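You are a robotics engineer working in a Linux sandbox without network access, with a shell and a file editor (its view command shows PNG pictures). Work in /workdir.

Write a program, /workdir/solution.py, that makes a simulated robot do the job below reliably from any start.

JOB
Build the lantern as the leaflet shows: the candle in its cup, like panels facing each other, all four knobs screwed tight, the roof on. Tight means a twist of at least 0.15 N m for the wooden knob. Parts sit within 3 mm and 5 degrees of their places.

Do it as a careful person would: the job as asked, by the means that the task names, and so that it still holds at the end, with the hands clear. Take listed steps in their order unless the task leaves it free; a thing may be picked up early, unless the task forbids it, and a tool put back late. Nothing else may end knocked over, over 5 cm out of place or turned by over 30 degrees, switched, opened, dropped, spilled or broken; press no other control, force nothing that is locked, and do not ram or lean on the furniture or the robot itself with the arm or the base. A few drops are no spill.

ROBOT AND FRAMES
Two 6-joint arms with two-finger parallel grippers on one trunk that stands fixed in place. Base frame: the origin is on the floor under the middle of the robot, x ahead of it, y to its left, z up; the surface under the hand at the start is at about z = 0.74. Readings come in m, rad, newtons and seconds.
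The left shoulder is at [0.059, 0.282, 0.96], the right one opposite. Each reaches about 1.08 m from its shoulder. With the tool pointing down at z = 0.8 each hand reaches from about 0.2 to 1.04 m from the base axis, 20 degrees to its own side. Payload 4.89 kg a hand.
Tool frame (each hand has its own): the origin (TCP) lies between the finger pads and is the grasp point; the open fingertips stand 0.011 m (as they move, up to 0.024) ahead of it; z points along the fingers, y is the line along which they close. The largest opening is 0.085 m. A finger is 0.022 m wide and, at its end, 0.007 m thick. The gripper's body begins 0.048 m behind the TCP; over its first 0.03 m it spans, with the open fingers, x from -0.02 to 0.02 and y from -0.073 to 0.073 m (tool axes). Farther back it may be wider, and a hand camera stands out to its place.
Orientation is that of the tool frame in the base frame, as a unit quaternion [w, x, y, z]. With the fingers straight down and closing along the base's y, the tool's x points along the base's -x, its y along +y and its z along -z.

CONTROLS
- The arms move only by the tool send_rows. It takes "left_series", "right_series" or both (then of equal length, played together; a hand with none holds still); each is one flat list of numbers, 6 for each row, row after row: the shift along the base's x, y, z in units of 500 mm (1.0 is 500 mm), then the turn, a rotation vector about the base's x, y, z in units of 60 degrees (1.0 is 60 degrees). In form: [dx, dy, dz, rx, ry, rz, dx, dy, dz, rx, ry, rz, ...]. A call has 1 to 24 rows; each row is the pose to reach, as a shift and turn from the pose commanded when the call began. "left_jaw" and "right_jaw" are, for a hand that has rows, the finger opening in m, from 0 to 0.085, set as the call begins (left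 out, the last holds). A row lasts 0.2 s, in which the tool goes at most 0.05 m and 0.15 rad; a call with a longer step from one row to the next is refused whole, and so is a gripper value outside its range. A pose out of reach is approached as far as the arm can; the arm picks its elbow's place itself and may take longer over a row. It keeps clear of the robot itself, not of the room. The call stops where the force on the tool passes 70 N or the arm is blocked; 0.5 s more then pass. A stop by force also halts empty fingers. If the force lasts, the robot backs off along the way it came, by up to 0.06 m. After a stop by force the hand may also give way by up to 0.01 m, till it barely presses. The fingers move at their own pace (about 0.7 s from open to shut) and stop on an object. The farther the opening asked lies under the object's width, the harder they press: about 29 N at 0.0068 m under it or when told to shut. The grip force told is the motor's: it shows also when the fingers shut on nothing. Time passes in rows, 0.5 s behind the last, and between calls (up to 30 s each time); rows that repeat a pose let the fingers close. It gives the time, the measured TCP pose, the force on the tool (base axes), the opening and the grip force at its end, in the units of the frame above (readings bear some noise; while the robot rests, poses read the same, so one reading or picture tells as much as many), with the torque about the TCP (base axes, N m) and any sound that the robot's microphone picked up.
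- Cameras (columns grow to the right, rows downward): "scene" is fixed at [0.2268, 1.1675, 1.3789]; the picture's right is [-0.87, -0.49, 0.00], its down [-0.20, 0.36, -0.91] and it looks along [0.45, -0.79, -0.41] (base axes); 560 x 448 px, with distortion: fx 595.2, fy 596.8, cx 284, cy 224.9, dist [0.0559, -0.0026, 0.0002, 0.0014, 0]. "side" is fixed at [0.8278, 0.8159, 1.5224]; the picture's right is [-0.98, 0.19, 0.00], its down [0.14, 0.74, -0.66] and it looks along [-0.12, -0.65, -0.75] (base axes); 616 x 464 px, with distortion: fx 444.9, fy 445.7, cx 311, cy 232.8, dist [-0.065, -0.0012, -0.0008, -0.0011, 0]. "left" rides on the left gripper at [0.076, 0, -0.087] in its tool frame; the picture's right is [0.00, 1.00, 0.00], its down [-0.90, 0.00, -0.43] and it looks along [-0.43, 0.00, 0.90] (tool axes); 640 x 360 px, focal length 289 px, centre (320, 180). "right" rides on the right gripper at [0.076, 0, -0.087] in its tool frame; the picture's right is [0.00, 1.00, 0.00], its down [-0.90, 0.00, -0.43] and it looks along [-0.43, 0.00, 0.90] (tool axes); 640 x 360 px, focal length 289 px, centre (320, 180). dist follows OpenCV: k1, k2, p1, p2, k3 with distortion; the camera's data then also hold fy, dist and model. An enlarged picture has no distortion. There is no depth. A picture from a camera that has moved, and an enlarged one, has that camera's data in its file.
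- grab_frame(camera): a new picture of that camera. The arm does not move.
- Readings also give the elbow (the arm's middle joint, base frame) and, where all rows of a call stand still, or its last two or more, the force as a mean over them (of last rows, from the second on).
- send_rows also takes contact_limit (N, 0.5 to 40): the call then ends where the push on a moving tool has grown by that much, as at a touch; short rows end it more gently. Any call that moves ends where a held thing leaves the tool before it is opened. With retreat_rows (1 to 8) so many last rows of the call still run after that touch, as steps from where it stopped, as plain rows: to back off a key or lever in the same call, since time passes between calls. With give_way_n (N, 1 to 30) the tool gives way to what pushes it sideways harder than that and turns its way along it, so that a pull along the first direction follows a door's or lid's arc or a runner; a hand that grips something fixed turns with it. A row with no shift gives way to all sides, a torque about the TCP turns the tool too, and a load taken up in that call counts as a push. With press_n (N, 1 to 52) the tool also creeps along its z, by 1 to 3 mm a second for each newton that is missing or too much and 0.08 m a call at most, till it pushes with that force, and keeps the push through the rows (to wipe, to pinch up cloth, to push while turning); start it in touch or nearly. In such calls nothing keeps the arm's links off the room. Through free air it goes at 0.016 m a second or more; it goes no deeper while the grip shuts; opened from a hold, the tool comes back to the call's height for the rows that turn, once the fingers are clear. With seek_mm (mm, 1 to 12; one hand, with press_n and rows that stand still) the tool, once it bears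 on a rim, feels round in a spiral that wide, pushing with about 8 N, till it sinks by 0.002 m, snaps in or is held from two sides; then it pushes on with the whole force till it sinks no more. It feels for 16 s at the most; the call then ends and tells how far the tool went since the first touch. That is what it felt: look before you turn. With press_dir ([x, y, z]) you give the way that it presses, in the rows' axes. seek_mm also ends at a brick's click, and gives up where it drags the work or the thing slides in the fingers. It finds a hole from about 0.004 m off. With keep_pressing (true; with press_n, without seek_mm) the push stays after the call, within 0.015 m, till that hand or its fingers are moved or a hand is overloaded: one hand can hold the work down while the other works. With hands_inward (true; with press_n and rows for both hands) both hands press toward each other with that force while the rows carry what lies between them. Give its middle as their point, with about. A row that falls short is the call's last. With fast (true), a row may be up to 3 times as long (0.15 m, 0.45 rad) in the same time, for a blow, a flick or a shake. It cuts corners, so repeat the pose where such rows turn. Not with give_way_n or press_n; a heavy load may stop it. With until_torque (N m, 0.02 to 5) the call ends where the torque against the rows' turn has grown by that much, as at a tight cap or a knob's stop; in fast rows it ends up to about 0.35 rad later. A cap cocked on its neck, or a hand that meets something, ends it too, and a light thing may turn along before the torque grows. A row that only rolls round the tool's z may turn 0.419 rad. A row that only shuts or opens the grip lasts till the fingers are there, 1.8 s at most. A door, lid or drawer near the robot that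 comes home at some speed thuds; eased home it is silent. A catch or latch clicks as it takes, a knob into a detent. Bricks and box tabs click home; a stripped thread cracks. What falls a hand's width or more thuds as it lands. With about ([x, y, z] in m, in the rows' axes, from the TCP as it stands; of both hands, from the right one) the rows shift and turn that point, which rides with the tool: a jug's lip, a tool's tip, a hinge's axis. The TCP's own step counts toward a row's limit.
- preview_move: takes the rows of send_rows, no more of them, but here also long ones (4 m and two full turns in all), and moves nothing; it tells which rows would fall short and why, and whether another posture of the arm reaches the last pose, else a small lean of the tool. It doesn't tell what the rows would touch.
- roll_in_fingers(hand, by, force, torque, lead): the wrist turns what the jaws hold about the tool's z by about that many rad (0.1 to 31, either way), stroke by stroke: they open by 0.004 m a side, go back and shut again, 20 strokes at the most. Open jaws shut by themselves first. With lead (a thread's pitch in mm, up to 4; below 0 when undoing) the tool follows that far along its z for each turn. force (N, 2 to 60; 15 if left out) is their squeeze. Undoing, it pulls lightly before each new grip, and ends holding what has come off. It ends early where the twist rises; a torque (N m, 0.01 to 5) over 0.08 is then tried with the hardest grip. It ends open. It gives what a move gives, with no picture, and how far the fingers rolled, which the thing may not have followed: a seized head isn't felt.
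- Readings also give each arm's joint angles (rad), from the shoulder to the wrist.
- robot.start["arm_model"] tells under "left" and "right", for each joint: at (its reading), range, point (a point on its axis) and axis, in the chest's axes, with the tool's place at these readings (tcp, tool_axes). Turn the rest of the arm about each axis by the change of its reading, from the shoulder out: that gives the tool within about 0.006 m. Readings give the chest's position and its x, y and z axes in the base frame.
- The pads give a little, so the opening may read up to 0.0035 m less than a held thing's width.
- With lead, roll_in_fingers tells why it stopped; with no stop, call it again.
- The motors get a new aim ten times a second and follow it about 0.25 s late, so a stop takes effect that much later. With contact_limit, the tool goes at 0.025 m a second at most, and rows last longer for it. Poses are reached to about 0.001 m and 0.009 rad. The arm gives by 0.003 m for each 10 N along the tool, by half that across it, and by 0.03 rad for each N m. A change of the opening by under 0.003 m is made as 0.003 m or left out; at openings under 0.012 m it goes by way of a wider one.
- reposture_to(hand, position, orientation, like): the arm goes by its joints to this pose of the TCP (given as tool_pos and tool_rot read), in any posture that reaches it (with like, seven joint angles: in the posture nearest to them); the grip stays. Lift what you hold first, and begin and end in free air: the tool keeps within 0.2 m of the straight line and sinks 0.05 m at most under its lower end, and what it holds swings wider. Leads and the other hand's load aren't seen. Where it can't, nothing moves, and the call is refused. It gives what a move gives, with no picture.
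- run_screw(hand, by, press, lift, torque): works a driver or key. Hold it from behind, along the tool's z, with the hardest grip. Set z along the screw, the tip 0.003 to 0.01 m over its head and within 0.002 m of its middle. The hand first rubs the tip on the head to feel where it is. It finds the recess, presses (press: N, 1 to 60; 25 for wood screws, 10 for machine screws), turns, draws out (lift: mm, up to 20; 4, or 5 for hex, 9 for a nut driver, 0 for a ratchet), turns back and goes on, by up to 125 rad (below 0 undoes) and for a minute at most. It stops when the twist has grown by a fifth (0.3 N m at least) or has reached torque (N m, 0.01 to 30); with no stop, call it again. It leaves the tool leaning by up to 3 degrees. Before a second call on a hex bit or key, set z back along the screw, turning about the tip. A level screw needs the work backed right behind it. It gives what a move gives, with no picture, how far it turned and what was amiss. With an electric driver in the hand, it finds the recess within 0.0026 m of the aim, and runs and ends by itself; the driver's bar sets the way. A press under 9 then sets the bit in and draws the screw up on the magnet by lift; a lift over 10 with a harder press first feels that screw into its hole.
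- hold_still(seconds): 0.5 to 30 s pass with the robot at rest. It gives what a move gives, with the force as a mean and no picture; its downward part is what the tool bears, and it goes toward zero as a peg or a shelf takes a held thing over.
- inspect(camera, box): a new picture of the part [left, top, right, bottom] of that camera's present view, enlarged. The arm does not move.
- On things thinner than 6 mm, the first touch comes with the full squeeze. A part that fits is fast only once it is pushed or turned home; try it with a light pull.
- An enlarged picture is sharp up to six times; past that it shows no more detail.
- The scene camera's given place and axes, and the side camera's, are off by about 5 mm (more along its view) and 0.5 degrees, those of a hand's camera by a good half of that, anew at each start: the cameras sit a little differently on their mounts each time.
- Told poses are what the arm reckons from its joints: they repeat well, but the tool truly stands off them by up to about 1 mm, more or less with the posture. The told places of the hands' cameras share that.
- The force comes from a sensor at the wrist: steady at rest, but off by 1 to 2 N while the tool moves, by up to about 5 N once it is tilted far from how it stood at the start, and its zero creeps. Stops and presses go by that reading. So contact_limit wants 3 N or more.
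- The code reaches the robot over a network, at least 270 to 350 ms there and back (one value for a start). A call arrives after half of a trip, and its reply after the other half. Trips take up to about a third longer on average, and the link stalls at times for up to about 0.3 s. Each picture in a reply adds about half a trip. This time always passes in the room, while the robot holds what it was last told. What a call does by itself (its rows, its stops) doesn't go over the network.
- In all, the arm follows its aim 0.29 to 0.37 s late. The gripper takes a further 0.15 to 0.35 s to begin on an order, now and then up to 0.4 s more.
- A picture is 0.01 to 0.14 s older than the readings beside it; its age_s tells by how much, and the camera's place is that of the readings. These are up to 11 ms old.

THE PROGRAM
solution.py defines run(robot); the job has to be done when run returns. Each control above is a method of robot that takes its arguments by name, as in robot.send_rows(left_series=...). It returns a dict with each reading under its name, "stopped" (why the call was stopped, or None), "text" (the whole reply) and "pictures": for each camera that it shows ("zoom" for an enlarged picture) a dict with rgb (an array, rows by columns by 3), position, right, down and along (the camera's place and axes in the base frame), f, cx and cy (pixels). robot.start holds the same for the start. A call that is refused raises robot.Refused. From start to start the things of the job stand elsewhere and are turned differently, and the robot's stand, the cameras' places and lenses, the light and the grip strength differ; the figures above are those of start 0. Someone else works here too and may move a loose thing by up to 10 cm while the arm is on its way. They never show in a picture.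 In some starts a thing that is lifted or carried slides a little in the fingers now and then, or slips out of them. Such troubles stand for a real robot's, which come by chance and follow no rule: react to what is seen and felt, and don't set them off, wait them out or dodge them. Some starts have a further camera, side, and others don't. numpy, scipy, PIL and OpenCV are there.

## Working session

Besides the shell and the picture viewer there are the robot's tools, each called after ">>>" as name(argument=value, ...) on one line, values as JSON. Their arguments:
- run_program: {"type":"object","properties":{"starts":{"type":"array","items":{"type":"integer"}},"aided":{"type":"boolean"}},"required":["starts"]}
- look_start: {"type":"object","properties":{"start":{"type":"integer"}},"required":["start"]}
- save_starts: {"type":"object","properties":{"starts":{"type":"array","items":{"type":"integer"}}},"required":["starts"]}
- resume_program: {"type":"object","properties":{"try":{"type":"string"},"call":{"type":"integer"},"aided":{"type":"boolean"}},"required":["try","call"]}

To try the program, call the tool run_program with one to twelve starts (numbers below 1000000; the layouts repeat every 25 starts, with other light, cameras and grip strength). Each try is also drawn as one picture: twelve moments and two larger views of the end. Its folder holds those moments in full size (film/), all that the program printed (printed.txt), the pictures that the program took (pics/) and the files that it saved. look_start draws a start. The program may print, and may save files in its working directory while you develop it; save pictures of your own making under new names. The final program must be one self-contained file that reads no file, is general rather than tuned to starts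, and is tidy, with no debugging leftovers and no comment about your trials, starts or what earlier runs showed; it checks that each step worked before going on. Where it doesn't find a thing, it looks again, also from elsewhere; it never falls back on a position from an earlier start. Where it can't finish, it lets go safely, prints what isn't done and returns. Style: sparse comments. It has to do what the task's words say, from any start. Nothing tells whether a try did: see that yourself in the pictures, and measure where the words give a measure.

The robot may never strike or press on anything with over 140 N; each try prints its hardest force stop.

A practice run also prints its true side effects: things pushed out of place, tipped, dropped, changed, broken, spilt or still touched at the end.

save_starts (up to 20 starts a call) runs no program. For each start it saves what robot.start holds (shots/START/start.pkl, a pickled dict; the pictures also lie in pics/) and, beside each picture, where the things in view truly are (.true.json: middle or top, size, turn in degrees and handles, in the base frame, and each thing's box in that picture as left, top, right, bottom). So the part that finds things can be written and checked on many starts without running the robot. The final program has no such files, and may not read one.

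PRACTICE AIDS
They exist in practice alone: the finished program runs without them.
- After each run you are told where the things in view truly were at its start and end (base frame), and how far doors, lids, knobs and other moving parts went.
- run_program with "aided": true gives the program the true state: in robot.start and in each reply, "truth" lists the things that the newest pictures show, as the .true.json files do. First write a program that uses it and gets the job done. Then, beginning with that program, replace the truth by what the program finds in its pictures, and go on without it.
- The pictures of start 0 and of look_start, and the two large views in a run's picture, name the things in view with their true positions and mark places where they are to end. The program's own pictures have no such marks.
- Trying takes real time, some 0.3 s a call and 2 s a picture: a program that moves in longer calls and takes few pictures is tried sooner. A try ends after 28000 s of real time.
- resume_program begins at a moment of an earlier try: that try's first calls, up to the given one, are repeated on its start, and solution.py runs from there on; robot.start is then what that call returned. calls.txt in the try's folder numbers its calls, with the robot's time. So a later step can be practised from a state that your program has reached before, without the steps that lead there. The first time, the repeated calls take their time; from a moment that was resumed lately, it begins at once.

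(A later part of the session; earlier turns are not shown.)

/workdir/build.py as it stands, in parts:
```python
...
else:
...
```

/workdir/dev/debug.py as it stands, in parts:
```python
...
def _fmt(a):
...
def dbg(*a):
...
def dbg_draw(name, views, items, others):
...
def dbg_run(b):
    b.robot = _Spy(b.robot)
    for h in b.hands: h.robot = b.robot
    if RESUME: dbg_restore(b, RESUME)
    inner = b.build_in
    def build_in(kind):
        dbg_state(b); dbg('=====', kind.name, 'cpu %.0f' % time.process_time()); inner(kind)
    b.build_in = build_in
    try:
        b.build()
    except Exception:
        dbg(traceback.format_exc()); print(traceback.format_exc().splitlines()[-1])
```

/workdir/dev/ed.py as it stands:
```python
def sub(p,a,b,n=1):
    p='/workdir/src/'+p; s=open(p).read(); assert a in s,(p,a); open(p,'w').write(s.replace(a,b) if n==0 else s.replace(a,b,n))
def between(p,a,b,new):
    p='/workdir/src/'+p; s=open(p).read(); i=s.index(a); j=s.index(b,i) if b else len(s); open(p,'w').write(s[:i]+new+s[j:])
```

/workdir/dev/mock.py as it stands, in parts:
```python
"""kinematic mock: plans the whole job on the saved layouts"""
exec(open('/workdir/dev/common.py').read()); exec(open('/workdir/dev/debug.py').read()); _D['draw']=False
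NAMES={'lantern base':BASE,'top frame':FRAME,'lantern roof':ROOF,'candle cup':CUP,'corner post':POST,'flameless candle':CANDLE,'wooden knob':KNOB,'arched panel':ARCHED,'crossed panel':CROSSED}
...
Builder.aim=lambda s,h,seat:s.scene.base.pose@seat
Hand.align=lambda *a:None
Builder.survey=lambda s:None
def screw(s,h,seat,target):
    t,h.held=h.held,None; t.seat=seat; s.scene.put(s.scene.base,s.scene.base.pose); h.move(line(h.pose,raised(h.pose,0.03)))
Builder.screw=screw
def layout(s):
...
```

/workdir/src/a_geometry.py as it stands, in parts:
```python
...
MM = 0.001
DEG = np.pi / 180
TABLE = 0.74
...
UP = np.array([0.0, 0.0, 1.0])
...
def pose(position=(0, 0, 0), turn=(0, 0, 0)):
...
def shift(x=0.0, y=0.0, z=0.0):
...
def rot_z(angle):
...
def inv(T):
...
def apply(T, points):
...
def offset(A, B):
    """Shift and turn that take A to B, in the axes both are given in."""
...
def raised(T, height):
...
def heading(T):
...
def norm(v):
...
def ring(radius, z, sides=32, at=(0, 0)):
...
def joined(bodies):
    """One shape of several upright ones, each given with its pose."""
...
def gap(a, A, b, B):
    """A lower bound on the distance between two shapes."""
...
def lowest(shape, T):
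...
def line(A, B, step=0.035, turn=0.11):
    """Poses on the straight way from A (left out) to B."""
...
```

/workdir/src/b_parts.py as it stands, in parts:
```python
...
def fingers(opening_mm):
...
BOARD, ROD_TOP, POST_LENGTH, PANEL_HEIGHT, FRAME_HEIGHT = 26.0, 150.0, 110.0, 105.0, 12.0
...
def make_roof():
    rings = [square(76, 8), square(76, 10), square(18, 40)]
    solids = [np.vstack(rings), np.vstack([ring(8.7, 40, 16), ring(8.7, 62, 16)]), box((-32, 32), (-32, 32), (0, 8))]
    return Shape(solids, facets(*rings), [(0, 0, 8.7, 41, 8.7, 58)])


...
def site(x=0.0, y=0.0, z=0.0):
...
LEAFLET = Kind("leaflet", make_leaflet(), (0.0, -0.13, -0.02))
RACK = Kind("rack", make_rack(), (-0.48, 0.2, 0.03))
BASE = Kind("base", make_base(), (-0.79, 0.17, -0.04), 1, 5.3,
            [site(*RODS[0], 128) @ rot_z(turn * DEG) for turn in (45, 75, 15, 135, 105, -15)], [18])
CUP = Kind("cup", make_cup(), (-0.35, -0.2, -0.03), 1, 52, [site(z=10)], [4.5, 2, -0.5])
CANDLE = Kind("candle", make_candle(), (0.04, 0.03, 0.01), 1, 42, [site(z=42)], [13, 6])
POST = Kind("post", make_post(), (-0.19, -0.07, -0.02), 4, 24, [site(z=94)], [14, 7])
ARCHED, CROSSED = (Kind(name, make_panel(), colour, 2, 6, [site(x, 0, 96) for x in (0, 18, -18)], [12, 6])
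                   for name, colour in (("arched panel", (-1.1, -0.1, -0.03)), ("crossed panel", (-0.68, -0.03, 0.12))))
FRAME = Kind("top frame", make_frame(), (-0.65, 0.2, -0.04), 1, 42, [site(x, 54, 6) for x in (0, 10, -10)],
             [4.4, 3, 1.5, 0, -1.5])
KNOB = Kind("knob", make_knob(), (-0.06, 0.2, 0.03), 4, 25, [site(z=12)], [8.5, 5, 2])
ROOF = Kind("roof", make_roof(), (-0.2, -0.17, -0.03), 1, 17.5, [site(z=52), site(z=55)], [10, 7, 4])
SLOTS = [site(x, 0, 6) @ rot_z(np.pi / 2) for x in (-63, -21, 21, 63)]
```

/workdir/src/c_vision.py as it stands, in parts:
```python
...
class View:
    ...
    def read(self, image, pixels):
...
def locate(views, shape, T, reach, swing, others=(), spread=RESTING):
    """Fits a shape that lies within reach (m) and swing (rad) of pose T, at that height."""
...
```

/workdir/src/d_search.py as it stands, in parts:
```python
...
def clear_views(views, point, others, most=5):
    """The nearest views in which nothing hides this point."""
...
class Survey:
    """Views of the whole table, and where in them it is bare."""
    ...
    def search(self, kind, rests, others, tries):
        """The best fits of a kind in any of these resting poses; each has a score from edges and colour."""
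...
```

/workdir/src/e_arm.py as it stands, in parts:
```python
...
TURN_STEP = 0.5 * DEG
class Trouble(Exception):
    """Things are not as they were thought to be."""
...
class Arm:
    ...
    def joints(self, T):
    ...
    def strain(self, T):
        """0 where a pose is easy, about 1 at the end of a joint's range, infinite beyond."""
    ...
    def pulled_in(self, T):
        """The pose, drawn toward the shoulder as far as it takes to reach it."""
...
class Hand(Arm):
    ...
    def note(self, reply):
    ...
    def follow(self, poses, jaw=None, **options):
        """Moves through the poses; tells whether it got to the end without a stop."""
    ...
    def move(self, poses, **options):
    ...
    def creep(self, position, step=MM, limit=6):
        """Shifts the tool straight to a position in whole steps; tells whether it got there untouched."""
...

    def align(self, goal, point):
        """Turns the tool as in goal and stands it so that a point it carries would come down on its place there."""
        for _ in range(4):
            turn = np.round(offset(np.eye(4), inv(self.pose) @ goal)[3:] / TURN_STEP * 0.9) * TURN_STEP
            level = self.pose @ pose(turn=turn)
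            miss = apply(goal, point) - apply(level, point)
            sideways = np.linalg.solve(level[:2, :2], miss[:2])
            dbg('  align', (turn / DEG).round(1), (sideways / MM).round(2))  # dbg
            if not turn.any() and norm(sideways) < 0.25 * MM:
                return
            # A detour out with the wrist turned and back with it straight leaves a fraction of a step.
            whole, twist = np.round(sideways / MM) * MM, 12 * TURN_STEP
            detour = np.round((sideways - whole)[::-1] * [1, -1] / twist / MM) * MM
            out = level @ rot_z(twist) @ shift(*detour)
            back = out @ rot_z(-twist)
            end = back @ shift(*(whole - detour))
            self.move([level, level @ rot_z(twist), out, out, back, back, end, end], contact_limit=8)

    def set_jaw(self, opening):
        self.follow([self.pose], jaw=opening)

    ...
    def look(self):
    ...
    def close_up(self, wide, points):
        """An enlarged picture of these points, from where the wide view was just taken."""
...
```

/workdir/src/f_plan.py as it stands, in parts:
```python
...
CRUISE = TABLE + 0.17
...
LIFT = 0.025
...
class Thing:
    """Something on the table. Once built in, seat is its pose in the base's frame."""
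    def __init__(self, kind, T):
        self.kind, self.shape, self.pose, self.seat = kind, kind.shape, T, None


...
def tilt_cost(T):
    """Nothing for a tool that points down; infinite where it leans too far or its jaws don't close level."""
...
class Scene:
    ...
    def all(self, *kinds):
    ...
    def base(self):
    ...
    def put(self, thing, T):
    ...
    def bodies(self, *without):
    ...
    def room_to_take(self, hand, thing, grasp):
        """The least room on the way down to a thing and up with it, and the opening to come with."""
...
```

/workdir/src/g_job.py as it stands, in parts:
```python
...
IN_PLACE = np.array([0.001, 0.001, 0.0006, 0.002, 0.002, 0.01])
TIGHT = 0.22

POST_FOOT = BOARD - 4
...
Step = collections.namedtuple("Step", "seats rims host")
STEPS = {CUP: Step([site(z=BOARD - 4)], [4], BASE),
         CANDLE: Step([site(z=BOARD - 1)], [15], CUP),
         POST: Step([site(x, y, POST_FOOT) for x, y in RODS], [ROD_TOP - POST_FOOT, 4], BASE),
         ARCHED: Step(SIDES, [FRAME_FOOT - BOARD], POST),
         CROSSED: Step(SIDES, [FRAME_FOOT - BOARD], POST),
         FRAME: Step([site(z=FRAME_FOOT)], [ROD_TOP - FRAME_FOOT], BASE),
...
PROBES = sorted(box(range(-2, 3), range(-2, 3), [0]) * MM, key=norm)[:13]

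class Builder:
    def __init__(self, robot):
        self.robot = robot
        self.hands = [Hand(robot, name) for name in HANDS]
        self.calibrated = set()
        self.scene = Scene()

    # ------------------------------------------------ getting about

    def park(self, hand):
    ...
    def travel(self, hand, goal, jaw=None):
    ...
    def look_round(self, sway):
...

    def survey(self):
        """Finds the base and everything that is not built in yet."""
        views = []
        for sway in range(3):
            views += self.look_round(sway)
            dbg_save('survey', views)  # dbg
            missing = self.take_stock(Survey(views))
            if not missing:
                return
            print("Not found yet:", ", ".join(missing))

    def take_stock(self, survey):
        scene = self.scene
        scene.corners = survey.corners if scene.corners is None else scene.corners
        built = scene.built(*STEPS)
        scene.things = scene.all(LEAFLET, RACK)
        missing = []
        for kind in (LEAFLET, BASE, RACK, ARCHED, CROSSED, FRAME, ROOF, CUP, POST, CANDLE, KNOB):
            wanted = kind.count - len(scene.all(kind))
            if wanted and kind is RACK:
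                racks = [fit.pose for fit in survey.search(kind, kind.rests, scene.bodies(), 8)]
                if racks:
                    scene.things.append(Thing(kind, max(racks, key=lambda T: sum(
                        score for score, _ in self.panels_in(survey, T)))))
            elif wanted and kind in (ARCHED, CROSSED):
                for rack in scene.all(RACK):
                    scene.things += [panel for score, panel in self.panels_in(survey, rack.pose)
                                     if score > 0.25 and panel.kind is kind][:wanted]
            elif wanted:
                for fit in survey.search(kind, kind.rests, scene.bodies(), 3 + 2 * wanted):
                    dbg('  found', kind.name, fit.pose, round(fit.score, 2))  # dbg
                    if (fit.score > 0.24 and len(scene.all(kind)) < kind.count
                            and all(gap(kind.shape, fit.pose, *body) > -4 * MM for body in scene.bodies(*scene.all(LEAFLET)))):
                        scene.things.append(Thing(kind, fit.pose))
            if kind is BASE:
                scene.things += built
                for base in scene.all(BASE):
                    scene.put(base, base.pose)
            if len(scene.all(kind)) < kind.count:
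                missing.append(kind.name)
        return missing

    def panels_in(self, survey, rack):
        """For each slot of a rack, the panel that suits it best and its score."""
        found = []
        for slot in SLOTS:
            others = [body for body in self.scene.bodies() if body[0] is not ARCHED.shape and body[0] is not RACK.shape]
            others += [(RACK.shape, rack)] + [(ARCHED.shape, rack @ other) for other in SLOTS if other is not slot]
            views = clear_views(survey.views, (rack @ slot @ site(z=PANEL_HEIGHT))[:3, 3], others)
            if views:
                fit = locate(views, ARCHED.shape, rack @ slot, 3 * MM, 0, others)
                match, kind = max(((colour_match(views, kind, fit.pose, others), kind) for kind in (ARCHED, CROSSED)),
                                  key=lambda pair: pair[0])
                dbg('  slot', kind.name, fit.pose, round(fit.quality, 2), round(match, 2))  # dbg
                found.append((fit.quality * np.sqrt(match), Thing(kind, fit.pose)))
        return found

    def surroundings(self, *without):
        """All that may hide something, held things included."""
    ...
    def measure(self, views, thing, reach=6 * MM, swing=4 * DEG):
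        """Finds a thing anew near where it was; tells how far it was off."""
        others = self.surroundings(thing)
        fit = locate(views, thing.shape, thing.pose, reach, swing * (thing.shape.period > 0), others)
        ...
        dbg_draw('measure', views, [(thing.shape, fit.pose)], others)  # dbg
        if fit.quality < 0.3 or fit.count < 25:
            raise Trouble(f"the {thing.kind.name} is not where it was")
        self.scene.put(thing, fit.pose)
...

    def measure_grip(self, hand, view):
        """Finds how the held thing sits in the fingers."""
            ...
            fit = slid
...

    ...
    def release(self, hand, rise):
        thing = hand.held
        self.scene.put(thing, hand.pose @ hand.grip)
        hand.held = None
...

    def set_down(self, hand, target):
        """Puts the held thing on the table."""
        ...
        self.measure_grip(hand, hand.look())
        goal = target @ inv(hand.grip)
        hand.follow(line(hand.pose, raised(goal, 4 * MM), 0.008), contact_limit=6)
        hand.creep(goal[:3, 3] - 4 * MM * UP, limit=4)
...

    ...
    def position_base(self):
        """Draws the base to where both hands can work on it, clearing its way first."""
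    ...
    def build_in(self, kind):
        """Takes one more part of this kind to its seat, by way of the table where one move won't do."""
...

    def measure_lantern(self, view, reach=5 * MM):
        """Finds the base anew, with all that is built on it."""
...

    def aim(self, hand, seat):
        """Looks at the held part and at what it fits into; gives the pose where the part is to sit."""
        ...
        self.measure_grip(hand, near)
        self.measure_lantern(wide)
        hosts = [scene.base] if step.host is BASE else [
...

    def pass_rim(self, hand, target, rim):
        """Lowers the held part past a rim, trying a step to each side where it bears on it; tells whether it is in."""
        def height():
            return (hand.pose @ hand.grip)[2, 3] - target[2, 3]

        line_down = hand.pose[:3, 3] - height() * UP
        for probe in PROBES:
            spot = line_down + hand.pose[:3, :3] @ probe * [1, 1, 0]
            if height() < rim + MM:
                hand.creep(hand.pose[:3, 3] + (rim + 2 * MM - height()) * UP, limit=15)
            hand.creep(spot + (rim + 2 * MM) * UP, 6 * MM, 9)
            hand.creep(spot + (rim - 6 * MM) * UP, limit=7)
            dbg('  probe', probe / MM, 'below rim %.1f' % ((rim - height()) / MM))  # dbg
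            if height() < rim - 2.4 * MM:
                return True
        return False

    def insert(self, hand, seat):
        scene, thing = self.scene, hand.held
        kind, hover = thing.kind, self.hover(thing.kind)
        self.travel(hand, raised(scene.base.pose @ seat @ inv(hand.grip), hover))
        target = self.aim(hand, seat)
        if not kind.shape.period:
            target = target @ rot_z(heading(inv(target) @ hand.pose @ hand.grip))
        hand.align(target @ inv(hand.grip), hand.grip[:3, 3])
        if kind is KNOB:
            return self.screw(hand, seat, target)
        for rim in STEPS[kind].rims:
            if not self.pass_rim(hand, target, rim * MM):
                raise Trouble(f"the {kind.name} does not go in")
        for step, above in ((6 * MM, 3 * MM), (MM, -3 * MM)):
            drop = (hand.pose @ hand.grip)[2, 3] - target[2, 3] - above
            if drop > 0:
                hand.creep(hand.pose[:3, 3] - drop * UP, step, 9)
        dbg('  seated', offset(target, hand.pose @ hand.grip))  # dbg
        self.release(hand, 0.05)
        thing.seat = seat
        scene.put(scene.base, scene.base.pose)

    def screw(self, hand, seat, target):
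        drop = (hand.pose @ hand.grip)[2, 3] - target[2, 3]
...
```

```bash
cd /workdir && python3 lg.py 10 48 | cut -c1-150 | awk 'NR<=75'; echo ...; python3 lg.py 10 | grep -n "top frame" | head -3
```

```text
#49   measure base (853.6 78.5 740.0|91.5 t0.1) <-4.32 -3.81 0.25|0.00 -0.07 1.05> q 0.68 c 0.97 n 551
#49 base left (800.8 23.0 874.3|-133.5 t0.1) (853.6 78.5 740.0|91.5 t0.0) (794.2 34.7 740.0|86.6 t0.0) (722.8 38.0 740.0|107.1 t0.0) []
#51   measure base (853.8 78.6 739.8|91.5 t0.1) <0.20 0.10 -0.15|0.03 -0.02 0.01> q 0.71 c 0.98 n 545
#53   width 0.0054
#59   measure base (790.5 30.4 740.0|86.2 t0.1) <-3.68 -4.34 0.05|0.02 -0.05 -0.45> q 0.67 c 0.99 n 551
#59 base left (740.0 87.9 874.4|131.2 t0.1) (790.5 30.4 740.0|86.2 t0.0) (719.2 34.2 740.0|106.6 t0.0) (719.2 34.2 740.0|106.6 t0.0) []
#61   measure base (790.1 29.8 739.8|86.2 t0.1) <-0.36 -0.51 -0.24|0.03 -0.07 0.00> q 0.65 c 0.93 n 546
#63   width 0.0054
#69   measure base (717.8 37.8 740.3|108.9 t0.1) <-1.38 3.58 0.33|0.03 -0.09 2.24> q 0.64 c 0.98 n 544
#69 ===== cup cpu 39
#69 plan cup right (636.8 151.8 765.6|-120.8 t0.0) -> (717.7 37.8 788.3|-161.1 t0.1) 0.01
#73   measure cup (636.5 150.3 740.8|-0.8 t0.0) <-0.34 -1.51 1.19|0.01 -0.01 0.00> q 0.72 c 0.58 n 134
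#75   width 0.0517
#80   grip cup <-0.76 -0.02 -0.48|0.20 -0.26 -0.01> q 0.74 0.74 n 125
#80   lantern (716.0 37.2 740.8|108.9 t0.0) <-1.82 -0.62 0.43|-0.03 0.07 0.01> q 0.75 n 324
#80   near <0.07 -0.02 -0.09|-0.03 0.02 0.02> q 0.85 n 58
#80   align [-0.5  0.5  0. ] [2.27 0.58]
#81   align [ 0.5 -0.   0. ] [ 0.01 -0.97]
#82   align [-0. -0. -0.] [ 0.26 -0.27]
#83   align [-0. -0. -0.] [0.01 0.8 ]
#86   probe [0. 0. 0.] below rim 3.5
#87   seated <-0.39 0.54 0.39|-0.12 0.09 -0.07>
#89 ===== candle cpu 40
#89 plan candle left (746.9 188.5 791.8|147.7 t0.0) -> (715.9 37.2 817.0|153.9 t0.0) 0.01
#93   measure candle (747.8 188.5 740.5|14.8 t0.0) <0.90 -0.00 -0.02|0.00 0.01 2.05> q 0.61 c 0.72 n 90
#95   width 0.0415
#100   grip candle <0.76 0.12 -1.83|-0.13 0.19 0.00> q 0.64 0.53 n 79
#100   lantern (717.3 38.2 740.9|108.8 t0.1) <1.33 1.05 0.14|-0.03 -0.08 -0.06> q 0.64 n 426
#100   near <-0.25 -0.67 0.42|0.01 -0.00 -0.00> q 0.80 n 65
#100   align [ 0.  0. -0.] [-1.27  0.62]
#101   align [0. 0. 0.] [0.38 0.08]
#102   align [ 0.  0. -0.] [-0.24 -0.51]
#103   align [ 0.  0. -0.] [-0.11  0.68]
#106   probe [0. 0. 0.] below rim 6.3
#108   seated <0.70 0.14 2.04|0.18 -0.23 -0.17>
#110 ===== post cpu 40
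#110 plan post left (761.1 482.5 844.2|169.3 t0.0) -> (750.8 106.9 867.0|-161.2 t0.1) 0.03
#112   measure post (761.3 482.2 740.3|78.0 t0.0) <0.09 -0.34 0.21|-0.00 -0.00 -1.21> q 0.85 c 0.89 n 367
#114   width 0.0241
#119   grip post <-0.12 -0.15 -1.08|0.12 -0.04 0.20> q 0.76 0.76 n 338
#119   lantern (716.4 38.2 741.4|109.0 t0.1) <-0.91 -0.02 0.50|0.02 -0.00 0.20> q 0.62 n 524
#119   near <0.57 -0.16 -0.10|0.02 0.02 -0.19> q 0.70 n 153
#119   align [-0.   0.  -0.5] [0.29 0.94]
#120   align [-0.   0.  -0.5] [ 0.53 -0.08]
#121   align [-0.   0.   0.5] [ 0.17 -0.28]
#122   align [-0.   0.  -0.5] [-0.6   0.09]
#125   probe [0. 0. 0.] below rim 6.1
#127   probe [0. 0. 0.] below rim 3.7
#128   seated <0.93 0.02 0.23|-0.00 -0.04 0.30>
#130 ===== post cpu 41
#130 plan post left (785.4 546.3 843.7|-81.2 t0.1) -> (647.4 71.7 867.3|-161.0 t0.1) 0.04
#132   measure post (785.1 545.9 739.9|8.2 t0.0) <-0.42 -0.46 0.27|-0.01 0.04 -0.54> q 0.76 c 0.83 n 367
#134   width 0.0241
#139   grip post <0.29 0.32 -1.79|-0.22 -0.04 -0.09> q 0.75 0.75 n 338
#139   lantern (715.9 37.7 742.1|109.0 t0.1) <-0.46 -0.48 0.67|-0.04 0.15 -0.04> q 0.56 n 668
#139   near <0.25 -0.03 -0.23|0.03 0.01 0.02> q 0.65 n 296
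#139   align [ 0.   0.5 -0. ] [-0.92 -0.55]
#140   align [ 0. -0. -0.] [-0.06 -0.98]
#141   align [ 0.  -0.  -0.5] [0.21 0.49]
#142   align [ 0.  -0.   0.5] [0.09 0.56]
#145   probe [0. 0. 0.] below rim 0.0
#148   probe [-1.  0.  0.] below rim 6.5
#150   probe [0. 0. 0.] below rim 4.3
#151   seated <1.10 0.54 -0.30|-0.07 0.02 -0.17>
#153 ===== post cpu 41
#153 plan post left (859.2 548.4 843.9|-115.9 t0.1) -> (682.5 -30.9 868.2|-161.0 t0.1) 0.03
#155   measure post (858.6 548.0 740.4|63.7 t0.0) <-0.55 -0.54 0.61|-0.01 -0.00 -0.48> q 0.80 c 0.92 n 367
#157   width 0.0241
#162   grip post <-0.21 0.38 -1.04|-0.23 0.10 0.11> q 0.76 0.76 n 312
#162   lantern (716.4 36.7 742.4|108.7 t0.1) <0.49 -0.98 0.36|-0.08 0.02 -0.28> q 0.67 n 1312
#162   near <0.12 0.47 -0.40|-0.05 -0.04 -0.06> q 0.63 n 154
#162   align [ 0.5 -0.   0.5] [-0.83  0.07]
#163   align [-0.   0.5 -0. ] [ 0.24 -0.25]
#164   align [-0.  -0.5 -0.5] [1.47 0.2 ]
#165   align [-0.   0.   0.5] [-0.34  0.06]
...
150:#269 ===== top frame cpu 45
151:#269 plan top frame right (982.4 -181.2 766.5|179.6 t15.0) -> (720.1 -17.9 899.8|-161.2 t15.0) 1.1
152:#273   measure top frame (997.4 -126.7 740.2|-0.4 t0.0) <-0.72 0.66 -0.26|-0.02 -0.02 -0.02> q 0.76 c 0.94 n 306
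```

View /workdir/runs/010_start0/film.png

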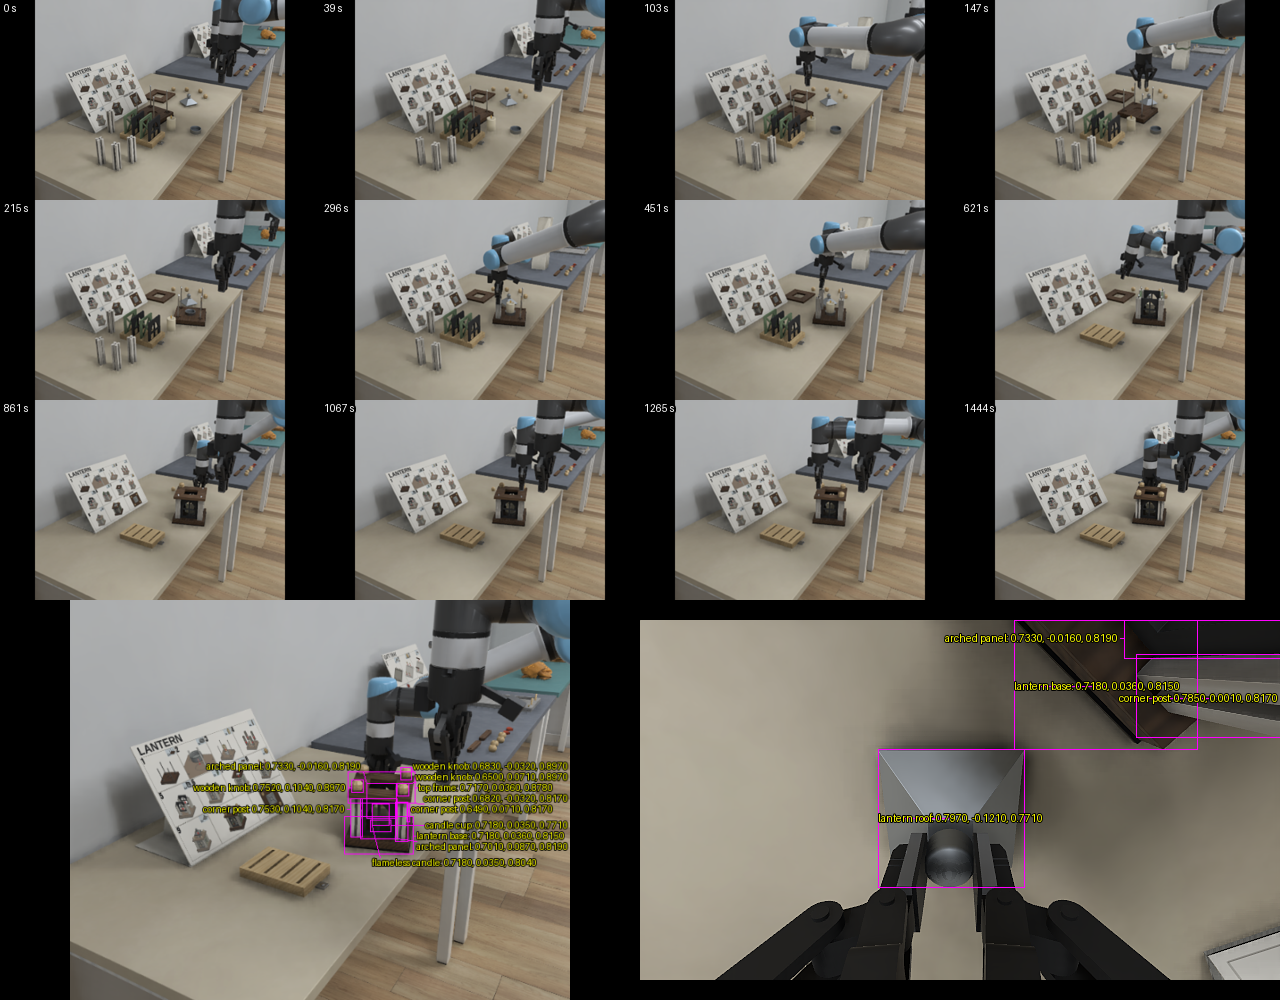

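```bash
cd /workdir && python3 lg.py 10 190 | grep -v "align\|=====" | cut -c1-140 | awk 'NR<=60'; python3 lg.py 10 283 381 -a | grep "TEXT" | cut -c1-330 | head -14;  python3 lg.py 10 376 -a | cut -c1-200 | head
```

```text
#191   probe [0. 0. 0.] below rim 5.6
#193   probe [0. 0. 0.] below rim 3.8
#194   seated <0.40 -0.45 0.19|-0.39 -0.38 0.01>
#196 plan arched panel left (762.4 315.3 854.3|-90.1 t0.1) -> (699.5 88.8 875.9|-161.1 t0.2) 0.04
#198   measure arched panel (762.5 314.4 746.3|89.7 t0.0) <0.10 -0.99 0.45|-0.00 0.00 -0.19> q 0.82 c 0.66 n 96
#200   width 0.0061
#205   grip arched panel <-1.29 -0.04 -0.80|0.05 -0.22 0.03> q 0.71 0.68 n 104
#205   lantern (716.5 37.5 741.7|108.8 t0.1) <-0.44 0.35 0.17|0.12 0.03 -0.15> q 0.66 n 1369
#205   near <-0.31 -0.04 0.09|0.01 -0.01 0.02> q 0.91 n 74
#209   probe [0. 0. 0.] below rim 6.4
#211   seated <0.44 -0.82 -0.59|0.05 -0.19 0.05>
#213 plan arched panel left (846.6 315.4 854.6|-90.0 t0.1) -> (734.1 -13.6 876.2|-161.2 t0.1) 0.05
#215   measure arched panel (846.4 312.4 746.3|89.5 t0.1) <-0.24 -3.10 0.14|-0.00 0.01 -0.50> q 0.77 c 0.69 n 87
#217   width 0.0061
#222   grip arched panel <-3.25 0.01 -0.64|0.01 -0.22 0.04> q 0.71 0.65 n 102
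#222   lantern (716.4 36.6 741.7|108.8 t0.2) <-0.08 -0.93 -0.05|-0.07 0.06 0.01> q 0.64 n 1339
#222   near <-0.11 0.27 -0.07|0.00 0.00 0.16> q 0.91 n 80
#228   probe [0. 0. 0.] below rim 6.2
#230   seated <0.56 0.30 -0.63|0.13 -0.05 0.58>
#232 plan crossed panel left (804.4 315.2 854.9|-90.0 t0.1) -> (665.5 19.4 876.3|108.8 t0.2) 0.05
#234   measure crossed panel (804.1 312.3 746.6|89.3 t0.1) <-0.46 -2.95 0.21|-0.00 0.01 -0.72> q 0.72 c 0.44 n 77
#236   width 0.0061
#242   grip crossed panel <-3.45 0.06 -0.45|-0.03 -0.29 0.01> q 0.80 0.81 n 102
#242   lantern (717.1 38.1 742.0|108.8 t0.0) <0.65 1.49 0.34|0.10 -0.13 -0.02> q 0.61 n 1365
#242   near <-0.03 0.08 -0.06|0.02 -0.04 0.07> q 0.85 n 158
#248   probe [0. 0. 0.] below rim 4.8
#250   seated <0.39 -0.04 -0.85|-0.17 0.11 -0.15>
#252 plan crossed panel left (888.7 315.4 854.8|90.1 t0.1) -> (768.3 55.6 876.5|108.8 t0.0) 0.05
#254   measure crossed panel (888.4 315.6 746.4|90.0 t0.1) <-0.38 0.20 0.08|0.00 -0.01 -0.14> q 0.89 c 0.54 n 99
#256   width 0.0061
#261   grip crossed panel <0.23 0.00 -0.88|0.01 -0.08 -0.01> q 0.80 0.80 n 103
#261   lantern (717.3 38.1 741.8|108.8 t0.0) <0.24 0.03 -0.23|0.01 -0.04 0.02> q 0.62 n 1291
#261   near <-0.03 0.24 -0.03|0.00 -0.03 -0.32> q 0.83 n 130
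#265   probe [0. 0. 0.] below rim 6.3
#267   seated <0.26 -0.97 -0.50|0.17 -0.20 -0.08>
#269 plan top frame right (982.4 -181.2 766.5|179.6 t15.0) -> (720.1 -17.9 899.8|-161.2 t15.0) 1.1
#273   measure top frame (997.4 -126.7 740.2|-0.4 t0.0) <-0.72 0.66 -0.26|-0.02 -0.02 -0.02> q 0.76 c 0.94 n 306
#275   width 0.0422
#280   grip top frame <0.02 0.06 0.18|0.00 -0.06 0.01> q 0.64 0.64 n 215
#280   lantern (715.5 36.3 741.0|108.8 t0.1) <-1.76 -1.80 -0.76|-0.06 0.06 0.01> q 0.73 n 727
#280   near <0.03 -0.09 -0.03|0.00 0.00 -0.03> q 0.47 n 29
#286   probe [0. 0. 0.] below rim 5.1
#288   seated <-0.19 0.72 -0.43|0.27 -0.16 0.14>
#290 plan knob right (741.6 -244.1 768.4|170.2 t0.0) -> (784.3 2.8 912.5|-161.2 t0.1) 0.01
#292   measure knob (741.8 -244.2 740.7|34.3 t0.0) <0.22 -0.05 -0.17|-0.00 -0.01 -0.92> q 0.70 c 0.89 n 149
#294   width 0.0248
#299   grip knob <0.69 0.02 -0.62|0.06 0.27 -0.14> q 0.78 0.78 n 112
#299   lantern (715.6 35.9 740.8|108.8 t0.1) <0.02 -0.41 -0.27|-0.00 -0.06 -0.04> q 0.58 n 483
#299   near <0.23 0.32 0.05|-0.01 0.00 0.10> q 0.34 n 14
#305   knob on <-0.01 -0.76 6.58|0.15 0.50 0.14>
#306 R (785.9 2.7 916.3|48.8 t0.6) w38.4 F[-0.2, -0.1, 0.0] T[0.01, -0.02, 0.0] roll <2.26 0.64 4.78|0.94 0.04 -149.97>
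#307 R (785.7 2.6 913.7|48.5 t0.7) w38.4 F[-0.4, -0.4, -0.7] T[0.06, -0.06, 0.0] roll <2.10 0.44 2.18|1.00 -0.27 -150.23>
#308 R (785.8 2.7 912.6|-176.1 t0.9) w38.4 F[0.0, -0.4, -0.2] T[0.04, -0.01, 0.01] STOP[the twist at the wrist rose to the torque asked for]
#309 plan knob right (802.0 -311.3 768.4|164.2 t0.0) -> (681.7 -32.5 912.3|-161.2 t0.1) 0.0
#311   measure knob (802.2 -310.8 740.8|27.7 t0.0) <0.18 0.49 -0.14|-0.00 -0.01 -1.47> q 0.73 c 0.94 n 149
#313   width 0.0248
#318   grip knob <1.07 -0.02 -0.54|0.25 0.16 -0.02> q 0.77 0.77 n 111
#318   lantern (717.1 35.4 741.1|107.7 t0.2) <1.57 -0.49 0.37|-0.06 0.08 -1.07> q 0.63 n 915
#318   near <0.40 0.43 0.12|-0.02 0.01 0.04> q 0.43 n 13
#324   knob on <-0.06 0.14 5.90|-0.02 0.09 -0.02>
#305 TEXT ["stopped in row 7 (right hand): touch; the commanded pose now lies on the row's line, as far along as the tool got"]
#306 TEXT ['fingers rolled: 18.326', 'strokes: 7']
#307 TEXT ['fingers rolled: 15.708', 'strokes: 6']
#308 TEXT ['fingers rolled: 4.695', 'strokes: 4', 'stopped: the twist at the wrist rose to the torque asked for']
#324 TEXT ["stopped in row 6 (right hand): touch; the commanded pose now lies on the row's line, as far along as the tool got"]
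#325 TEXT ['fingers rolled: 18.326', 'strokes: 7']
#326 TEXT ['fingers rolled: 15.708', 'strokes: 6']
#327 TEXT ['fingers rolled: 2.094', 'strokes: 3', 'stopped: the twist at the wrist rose to the torque asked for']
#343 TEXT ["stopped in row 5 (right hand): touch; the commanded pose now lies on the row's line, as far along as the tool got"]
#344 TEXT ['fingers rolled: 18.151', 'strokes: 7']
#345 TEXT ['fingers rolled: 15.708', 'strokes: 6']
#346 TEXT ['fingers rolled: 2.513', 'strokes: 3', 'stopped: the twist at the wrist rose to the torque asked for']
#356 TEXT ["stopped in row 8 (right hand): touch; the commanded pose now lies on the row's line, as far along as the tool got"]
#373 TEXT ["stopped in row 4 (right hand): touch; the commanded pose now lies on the row's line, as far along as the tool got"]
#376 TEXT ['fingers rolled: 2.531', 'strokes: 3', 'stopped: the twist at the wrist rose to the torque asked for']
#376 R (751.8 104.2 910.7|145.5 t0.8) w38.4 F[-1.4, -0.1, 0.4] T[-0.02, -0.18, -0.01] STOP[the twist at the wrist rose to the torque asked for] roll <0.10 2.01 -0.01|0.89 -0.03 -52.67>
#377 R (752.2 104.3 960.0|145.3 t0.8) w35.4 F[-1.1, -0.6, -0.3] T[0.05, -0.14, 0.0] rows 3 0.036 (751.8 104.2 960.7|145.5 t0.8)
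#377 ===== roof cpu 51
#377 plan roof right (796.9 -121.0 807.1|146.5 t0.0) -> (716.2 34.9 943.2|-161.9 t0.3) 0.01
#378 R (796.2 -121.3 853.2|146.9 t0.3) w35.4 F[-1.1, 0.1, -0.1] T[-0.03, -0.13, 0.0] rows 10 0.0335 (796.9 -121.0 852.7|146.5 t0.0)
#379   measure roof (796.7 -120.8 740.6|57.0 t0.0) <-0.16 0.29 -0.12|-0.00 -0.00 0.49> q 0.58 c 0.84 n 201
#380 R (796.9 -120.2 807.3|146.9 t0.2) w35.4 F[-0.9, -0.3, 0.3] T[0.01, -0.12, -0.01] rows 5 6 (796.7 -120.7 806.9|147.0 t0.0)
#381 R (797.0 -120.4 807.2|146.9 t0.2) w21.8 F[-0.5, -0.1, 1.0] T[-0.04, -0.07, 0.0] rows 1 0.0 (796.9 -120.2 807.3|146.9 t0.2)
#381   width 0.0218
```

```bash
cd /workdir && python3 - <<'EOF'
exec(open('dev/ed.py').read())
sub('b_parts.py','''np.vstack([ring(8.7, 40, 16), ring(8.7, 62, 16)])''','''np.vstack([ring(11, 44, 16), ring(11, 62, 16)])''')
sub('b_parts.py','[(0, 0, 8.7, 41, 8.7, 58)]','[(0, 0, 11, 46, 11, 59)]')
sub('b_parts.py','1, 17.5, [site(z=52), site(z=55)], [10, 7, 4])','1, 22, [site(z=53), site(z=56)], [10, 7, 4])')
sub('g_job.py','Step([site(z=BOARD - 1)], [15], CUP)','Step([site(z=BOARD)], [14], CUP)')
between('e_arm.py','    def align','    def set_jaw','''    def square_up(self, goal):
        """Turns the tool as in goal, in the whole steps that the arm takes."""
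        for _ in range(2):
            turn = np.round(offset(np.eye(4), inv(self.pose) @ goal)[3:] / TURN_STEP * 0.9) * TURN_STEP
            if turn.any():
                level = self.pose @ pose(turn=turn)
                self.move(line(self.pose, level, turn=0.04) + [level])

''')
sub('f_plan.py','''        self.kind, self.shape, self.pose, self.seat = kind, kind.shape, T, None
''','''        self.kind, self.shape, self.pose, self.seat = kind, kind.shape, T, None
''')
between('g_job.py','    def survey','    def panels_in','''    def survey(self):
        """Finds the base and everything that is not built in yet."""
        for _ in range(3):
            self.rounds += 1
            missing = self.take_stock(Survey(self.look_round(self.rounds % 3)))
            if not missing:
                return
            print("Not found yet:", ", ".join(missing))
        raise GivingUp("the " + " and the ".join(missing) + " cannot be found")

    def take_stock(self, survey):
        """Rebuilds the scene from a survey; gives the names of what is missing."""
        scene = self.scene
        scene.corners = survey.corners if scene.corners is None else scene.corners
        built = scene.built(*STEPS)
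        scene.things = scene.all(LEAFLET, RACK) + (scene.all(BASE) + built if built else [])
        if built:
            self.measure_lantern(clear_views(survey.views, scene.base.pose[:3, 3], []), 0.11, 45 * DEG)
        missing = []
        for kind in (LEAFLET, BASE, RACK, ARCHED, CROSSED, FRAME, ROOF, CUP, POST, CANDLE, KNOB):
            wanted = kind.count - len(scene.all(kind))
            if wanted and kind is RACK:
                racks = [fit.pose for fit in survey.search(kind, kind.rests, scene.bodies(), 8)]
                if racks:
                    scene.things.append(Thing(kind, max(racks, key=lambda T: sum(
                        score for score, _ in self.panels_in(survey, T)))))
            elif wanted and kind in (ARCHED, CROSSED):
                for rack in scene.all(RACK):
                    scene.things += [panel for score, panel in self.panels_in(survey, rack.pose)
                                     if score > 0.25 and panel.kind is kind][:wanted]
            elif wanted:
                for fit in survey.search(kind, kind.rests, scene.bodies(), 3 + 2 * wanted):
                    dbg('  found', kind.name, fit.pose, round(fit.score, 2))  # dbg
                    if fit.score > 0.24 and len(scene.all(kind)) < kind.count and all(
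                            gap(kind.shape, fit.pose, *body) > -4 * MM for body in scene.bodies(*scene.all(LEAFLET))):
                        scene.things.append(Thing(kind, fit.pose))
            if len(scene.all(kind)) < kind.count:
                missing.append(kind.name)
        return missing

''')
sub('g_job.py','        self.scene = Scene()\n','        self.scene = Scene()\n        self.rounds = -1\n')
sub('g_job.py','class Builder:','class GivingUp(Exception):\n    """The job cannot be finished."""\n\n\nclass Builder:')
sub('g_job.py','''        if fit.quality < 0.3 or fit.count < 25:
            raise Trouble(f"the {thing.kind.name} is not where it was")''','''        if fit.quality < (0.3 if norm(change[:3]) < 2.5 * MM else 0.45) or fit.count < 25:
            raise Trouble(f"the {thing.kind.name} is not where it was")''')
# lantern measure
i=open('src/g_job.py').read()
between('g_job.py','    def measure_lantern','    def aim','')
sub('g_job.py','    def measure_grip','''    def measure_lantern(self, views, reach=5 * MM, swing=2 * DEG):
        """Finds the base anew, with all that is built on it."""
        scene = self.scene
        parts = scene.built(*STEPS)
        whole = joined([(BASE.shape, np.eye(4))] + [(part.shape, part.seat) for part in parts])
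        others = self.surroundings(scene.base, *parts)
        upright = shift(*scene.base.pose[:2, 3], TABLE) @ rot_z(heading(scene.base.pose))
        fit = locate(views, whole, upright, reach, swing, others)
        dbg('  lantern', fit.pose, offset(scene.base.pose, fit.pose), 'q %.2f n %d' % (fit.quality, fit.count))  # dbg
        dbg_draw('lantern', views, [(whole, fit.pose)], others)  # dbg
        if fit.quality < 0.35 or fit.count < 25:
            raise Trouble("the lantern is not where it was")
        scene.put(scene.base, fit.pose)

    def measure_grip''')
sub('g_job.py','self.measure_lantern(wide)','self.measure_lantern([wide])')
between('g_job.py','    def pass_rim',None,'''    def pass_rim(self, hand, target, rim):
        """Lowers the held part past a rim, trying a step to each side where it bears on it; tells whether it is in."""
        def height():
            return (hand.pose @ hand.grip)[2, 3] - target[2, 3]

        def over(probe, level):
            return (target[:3, 3] + level * UP + hand.pose[:3, :3] @ probe * [1, 1, 0]
                    - hand.pose[:3, :3] @ hand.grip[:3, 3])

        for probe in PROBES:
            if height() < rim + MM:
                hand.creep(hand.pose[:3, 3] + (rim + 2 * MM - height()) * UP, limit=15)
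            hand.creep(over(probe, rim + 3 * MM), 6 * MM, 9)
            dbg('  over', offset(target, hand.pose @ hand.grip))  # dbg
            hand.creep(over(probe, rim - 6 * MM), limit=7)
            dbg('  probe', probe / MM, 'below rim %.1f' % ((rim - height()) / MM))  # dbg
            if height() < rim - 2.4 * MM:
                return True
        return False

    def lower(self, hand, target, limit=9):
        """Lowers the held part straight down till it is borne; gives its height over the target."""
        for step, above in ((6 * MM, 3 * MM), (MM, -4 * MM)):
            drop = (hand.pose @ hand.grip)[2, 3] - target[2, 3] - above
            if drop > 0 and not hand.creep(hand.pose[:3, 3] - drop * UP, step, limit):
                break
        dbg('  lowered', offset(target, hand.pose @ hand.grip))  # dbg
        return (hand.pose @ hand.grip)[2, 3] - target[2, 3]

    def insert(self, hand, seat):
        scene, thing = self.scene, hand.held
        kind, hover = thing.kind, self.hover(thing.kind)
        for _ in range(2):
            self.travel(hand, raised(scene.base.pose @ seat @ inv(hand.grip), hover))
            target = self.aim(hand, seat)
            if not kind.shape.period:
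                target = target @ rot_z(heading(inv(target) @ hand.pose @ hand.grip))
            hand.square_up(target @ inv(hand.grip))
            if kind is KNOB:
                self.screw(hand, target)
                break
            if all(self.pass_rim(hand, target, rim * MM) for rim in STEPS[kind].rims) and self.lower(hand, target) < 3 * MM:
                self.release(hand, 0.05)
                break
            self.withdraw(hand, target[2, 3] + hover - (hand.pose @ hand.grip)[2, 3])
        else:
            raise Trouble(f"the {kind.name} does not go in")
        self.check_seat(hand, thing, seat)

    def screw(self, hand, target):
        """Sets the held knob on its rod and turns it down till it is tight."""
        tip = raised(target, STEPS[KNOB].rims[0] * MM)
        for level in (8 * MM, 3 * MM):
            hand.creep(tip[:3, 3] + level * UP - hand.pose[:3, :3] @ hand.grip[:3, 3], 6 * MM)
        self.lower(hand, tip, 4)
        knob, start = hand.held, hand.pose
        self.scene.put(knob, hand.pose @ hand.grip)
        hand.held = None
        for _ in range(5):
            hand.note(self.robot.roll_in_fingers(hand=hand.name, by=31, force=15, torque=TIGHT, lead=THREAD_PITCH))
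            dbg(hand, 'roll', offset(target, hand.pose @ hand.grip))  # dbg
            if hand.stopped:
                break
        self.scene.put(knob, target)
        tight = "twist" in (hand.stopped or "")
        hand.move(line(hand.pose, raised(hand.pose, 0.04), 0.02))
        hand.move(line(hand.pose, raised(start, 0.045)))
        if not tight:
            raise Trouble("a knob does not get tight")

    def check_seat(self, hand, thing, seat):
        """Looks whether a part that was let go sits in its place; if not, it counts as loose where it is."""
        scene = self.scene
        wide = hand.look()
        near = hand.close_up(wide, apply(scene.base.pose @ seat, thing.shape.vertices))
        thing.seat = seat
        self.measure_lantern([wide])
        swing = thing.shape.period / 2 if thing.kind is KNOB else 0
        fits = [locate([near], thing.shape, raised(thing.pose, up * MM), 2 * MM, swing, self.surroundings(thing), SEATED)
                for up in (0, 5)]
        fit = max(fits, key=lambda fit: fit.quality)
        dbg('  check', thing.kind.name, offset(thing.pose, fit.pose), 'q %.2f %.2f n %d' % (fits[0].quality, fits[1].quality, fit.count))  # dbg
        dbg_draw('check', [near], [(thing.shape, fit.pose)], self.surroundings(thing))  # dbg
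        if thing.kind is KNOB:
            thing.seat = seat @ rot_z(heading(inv(thing.pose) @ fit.pose))
            scene.put(scene.base, scene.base.pose)

    # ------------------------------------------------ the whole

    def withdraw(self, hand, height):
        if height > 0:
            hand.follow(line(hand.pose, hand.pulled_in(raised(hand.pose, height)), 0.01), contact_limit=20)

    def recover(self):
        """Leaves both hands empty and above everything; what is held goes back to where it was taken from."""
        for hand in self.hands:
            if hand.held and hand.held.kind is BASE:
                hand.follow(line(hand.pose, hand.held.pose @ inv(hand.grip) if False else raised(hand.pose, -0.004), 0.002))
                hand.held = None
            if hand.held:
                self.withdraw(hand, CRUISE - lowest(hand.held.shape, hand.pose @ hand.grip))
                self.set_down(hand, hand.held.pose)
            elif lowest(fingers(0), hand.pose) < CRUISE:
                hand.set_jaw(hand.opening + 0.01)
                self.withdraw(hand, CRUISE - lowest(fingers(0), hand.pose))

    def build(self):
        self.survey()
        if not self.scene.built(POST):
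            self.position_base()
        for kind in STEPS:
            while len(self.scene.built(kind)) < kind.count:
                self.build_in(kind)

    def work(self):
        for _ in range(SETBACKS):
            try:
                self.recover()
                self.build()
                break
            except (Trouble, self.robot.Refused) as trouble:
                print("Setback:", trouble)
                dbg('SETBACK', trouble)  # dbg
            except GivingUp as reason:
                print("Giving up:", reason)
                break
        self.recover()
        for hand in self.hands:
            self.park(hand)
        undone = [kind.name for kind in STEPS if len(self.scene.built(kind)) < kind.count]
        print("Not built in: " + ", ".join(undone) if undone else "The lantern is built.")


def run(robot):
    return dbg_run(Builder(robot))  # dbg
    Builder(robot).work()
''')
sub('g_job.py','hand.held.pose @ inv(hand.grip) if False else ','')
sub('g_job.py','TIGHT = 0.22\n','SEATED = np.array([0.002, 0.002, 0.003, 0.01, 0.01, 0.05])\nTIGHT, THREAD_PITCH = 0.22, 1.0\nSETBACKS = 4\n')
between('g_job.py','''        goal = target @ inv(hand.grip)
        hand.follow(line(hand.pose, raised(goal, 4 * MM)''','''        thing = hand.held
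        self.release''','''        hand.move(line(hand.pose, raised(target @ inv(hand.grip), 0.022), 0.008))
        self.lower(hand, target, 4)
''')
s=open('dev/debug.py').read().replace('b.build()','b.work()'); open('dev/debug.py','w').write(s)
s=open('dev/mock.py').read().replace("Hand.align=lambda *a:None","Builder.check_seat=lambda s,h,t,seat:(setattr(t,'seat',seat),s.scene.put(s.scene.base,s.scene.base.pose))").replace("def screw(s,h,seat,target):","def screw(s,h,target):").replace("t.seat=seat; s.scene.put(s.scene.base,s.scene.base.pose); h.move","h.move")
open('dev/mock.py','w').write(s)
EOF
python3 dev/mock.py 7 6 -v | grep -i "roof\|^[67]" | cut -c1-200; python3 build.py
```

```text
7 FAIL no way is clear to move the roof cpu 8 rows 1320 base (703.8 -50.4 740.0|-26.1 t0.0) str 0.0 pulls 3 blk ['cup'] staged ['cup', 'knob'] maxcost 0.26
plan roof right (1080.6 -311.0 805.3|-126.0 t52.5) -> (692.8 -60.9 941.3|-119.2 t52.5) 5.2 5
6 ok cpu 5 rows 1219 base (700.6 -46.9 740.0|-29.2 t0.0) str 0.0 pulls 2 blk [] staged [] maxcost 5.2Traceback (most recent call last):
  File "/workdir/dev/mock.py", line 42, in <module>
    try: b.build()
         ~~~~~~~^^
  File "/workdir/src/g_job.py", line 430, in build
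    self.build_in(kind)
    ~~~~~~~~~~~~~^^^^^^
  File "/workdir/src/g_job.py", line 292, in build_in
    plan = self.carry(thing, lambda: self.plan_building(thing)
                      or self.plan_aside(thing, then=lambda: self.plan_building(thing)))
  File "/workdir/src/g_job.py", line 221, in carry
    raise Trouble(f"no way is clear to move the {thing.kind.name}")
Trouble: no way is clear to move the roof
```

```bash
cd /workdir && cat > /tmp/t.py <<'EOF'
import sys; sys.argv=['x']; exec(open('/workdir/dev/mock.py').read().split("if __name__")[0])
b=layout(7); sc=b.scene; roof=sc.all(ROOF)[0]; sc.things=[t for t in sc.things if t.kind in(ROOF,LEAFLET,RACK)]; h=b.hands[1]
picks=roof.pose@ROOF.grasps; c=tilt_cost(picks)+np.maximum(h.strain(picks),h.strain(raised(picks,LIFT)))
for g in np.flatnonzero(np.isfinite(c))[:20]: print(_fmt(picks[g]),round(c[g],2),h.joints(picks[g])/DEG,sc.room_to_take(h,roof,ROOF.grasps[g]))
ok=np.isfinite(tilt_cost(picks)); J=h.joints(picks[ok]); k=np.argsort(-J[:,2])[:6]; print(J[k]/DEG,[_fmt(p) for p in picks[ok][k]])
EOF
python3 /tmp/t.py
```

```text
[[   9.36   84.67    0.      0.     90.   -156.36]
 [   9.36   84.49    0.      0.     90.   -156.36]
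 [   9.36   84.31    0.      0.     90.   -156.36]
 [   9.36   84.13    0.      0.     90.   -156.36]
 [   8.61   85.37    0.     -6.84   93.09 -155.79]
 [   8.61   85.19    0.     -6.84   93.09 -155.79]] ['(1121.0 -459.0 807.2|-33.0 t0.0)', '(1121.0 -459.0 810.2|-33.0 t0.0)', '(1121.0 -459.0 813.2|-33.0 t0.0)', '(1121.0 -459.0 816.2|-33.0 t0.0)', '(1119.4 -458.0 807.1|-33.0 t7.5)', '(1119.4 -458.0 810.1|-33.0 t7.5)']
```

```bash
cd /workdir && python3 - <<'EOF'
exec(open('dev/ed.py').read())
sub('b_parts.py','1, 22, [site(z=53), site(z=56)], [10, 7, 4])','1, 22,\n            [site(z=54) @ rot_z(turn * DEG) for turn in (0, 15, -15, 30, -30, 45)], [11, 7, 4])')
EOF
python3 dev/mock.py 7 6 1 14 19 22 23 | cut -c1-200; python3 build.py
```

```text
7 ok cpu 8 rows 1396 base (703.8 -50.4 740.0|-26.1 t0.0) str 0.0 pulls 3 blk ['cup'] staged ['cup', 'knob'] maxcost 2.93
6 ok cpu 4 rows 1219 base (700.6 -46.9 740.0|-29.2 t0.0) str 0.0 pulls 2 blk [] staged [] maxcost 3.56
1 ok cpu 8 rows 1427 base (739.7 -16.9 740.0|-122.0 t0.0) str 0.1 pulls 3 blk ['cup'] staged ['cup', 'knob'] maxcost 3.35
14 ok cpu 6 rows 1335 base (735.2 2.5 740.0|73.9 t0.0) str 0.0 pulls 2 blk [] staged ['cup'] maxcost 1.92
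19 ok cpu 4 rows 1241 base (716.2 40.3 740.0|-98.5 t0.0) str 0.0 pulls 1 blk [] staged ['knob'] maxcost 1.63
22 ok cpu 6 rows 1364 base (726.4 0.6 740.0|172.7 t0.0) str 0.0 pulls 2 blk [] staged ['cup'] maxcost 1.51
23 ok cpu 6 rows 1341 base (728.8 16.5 740.0|170.9 t0.0) str 0.0 pulls 2 blk ['cup'] staged ['cup'] maxcost 1.07
```

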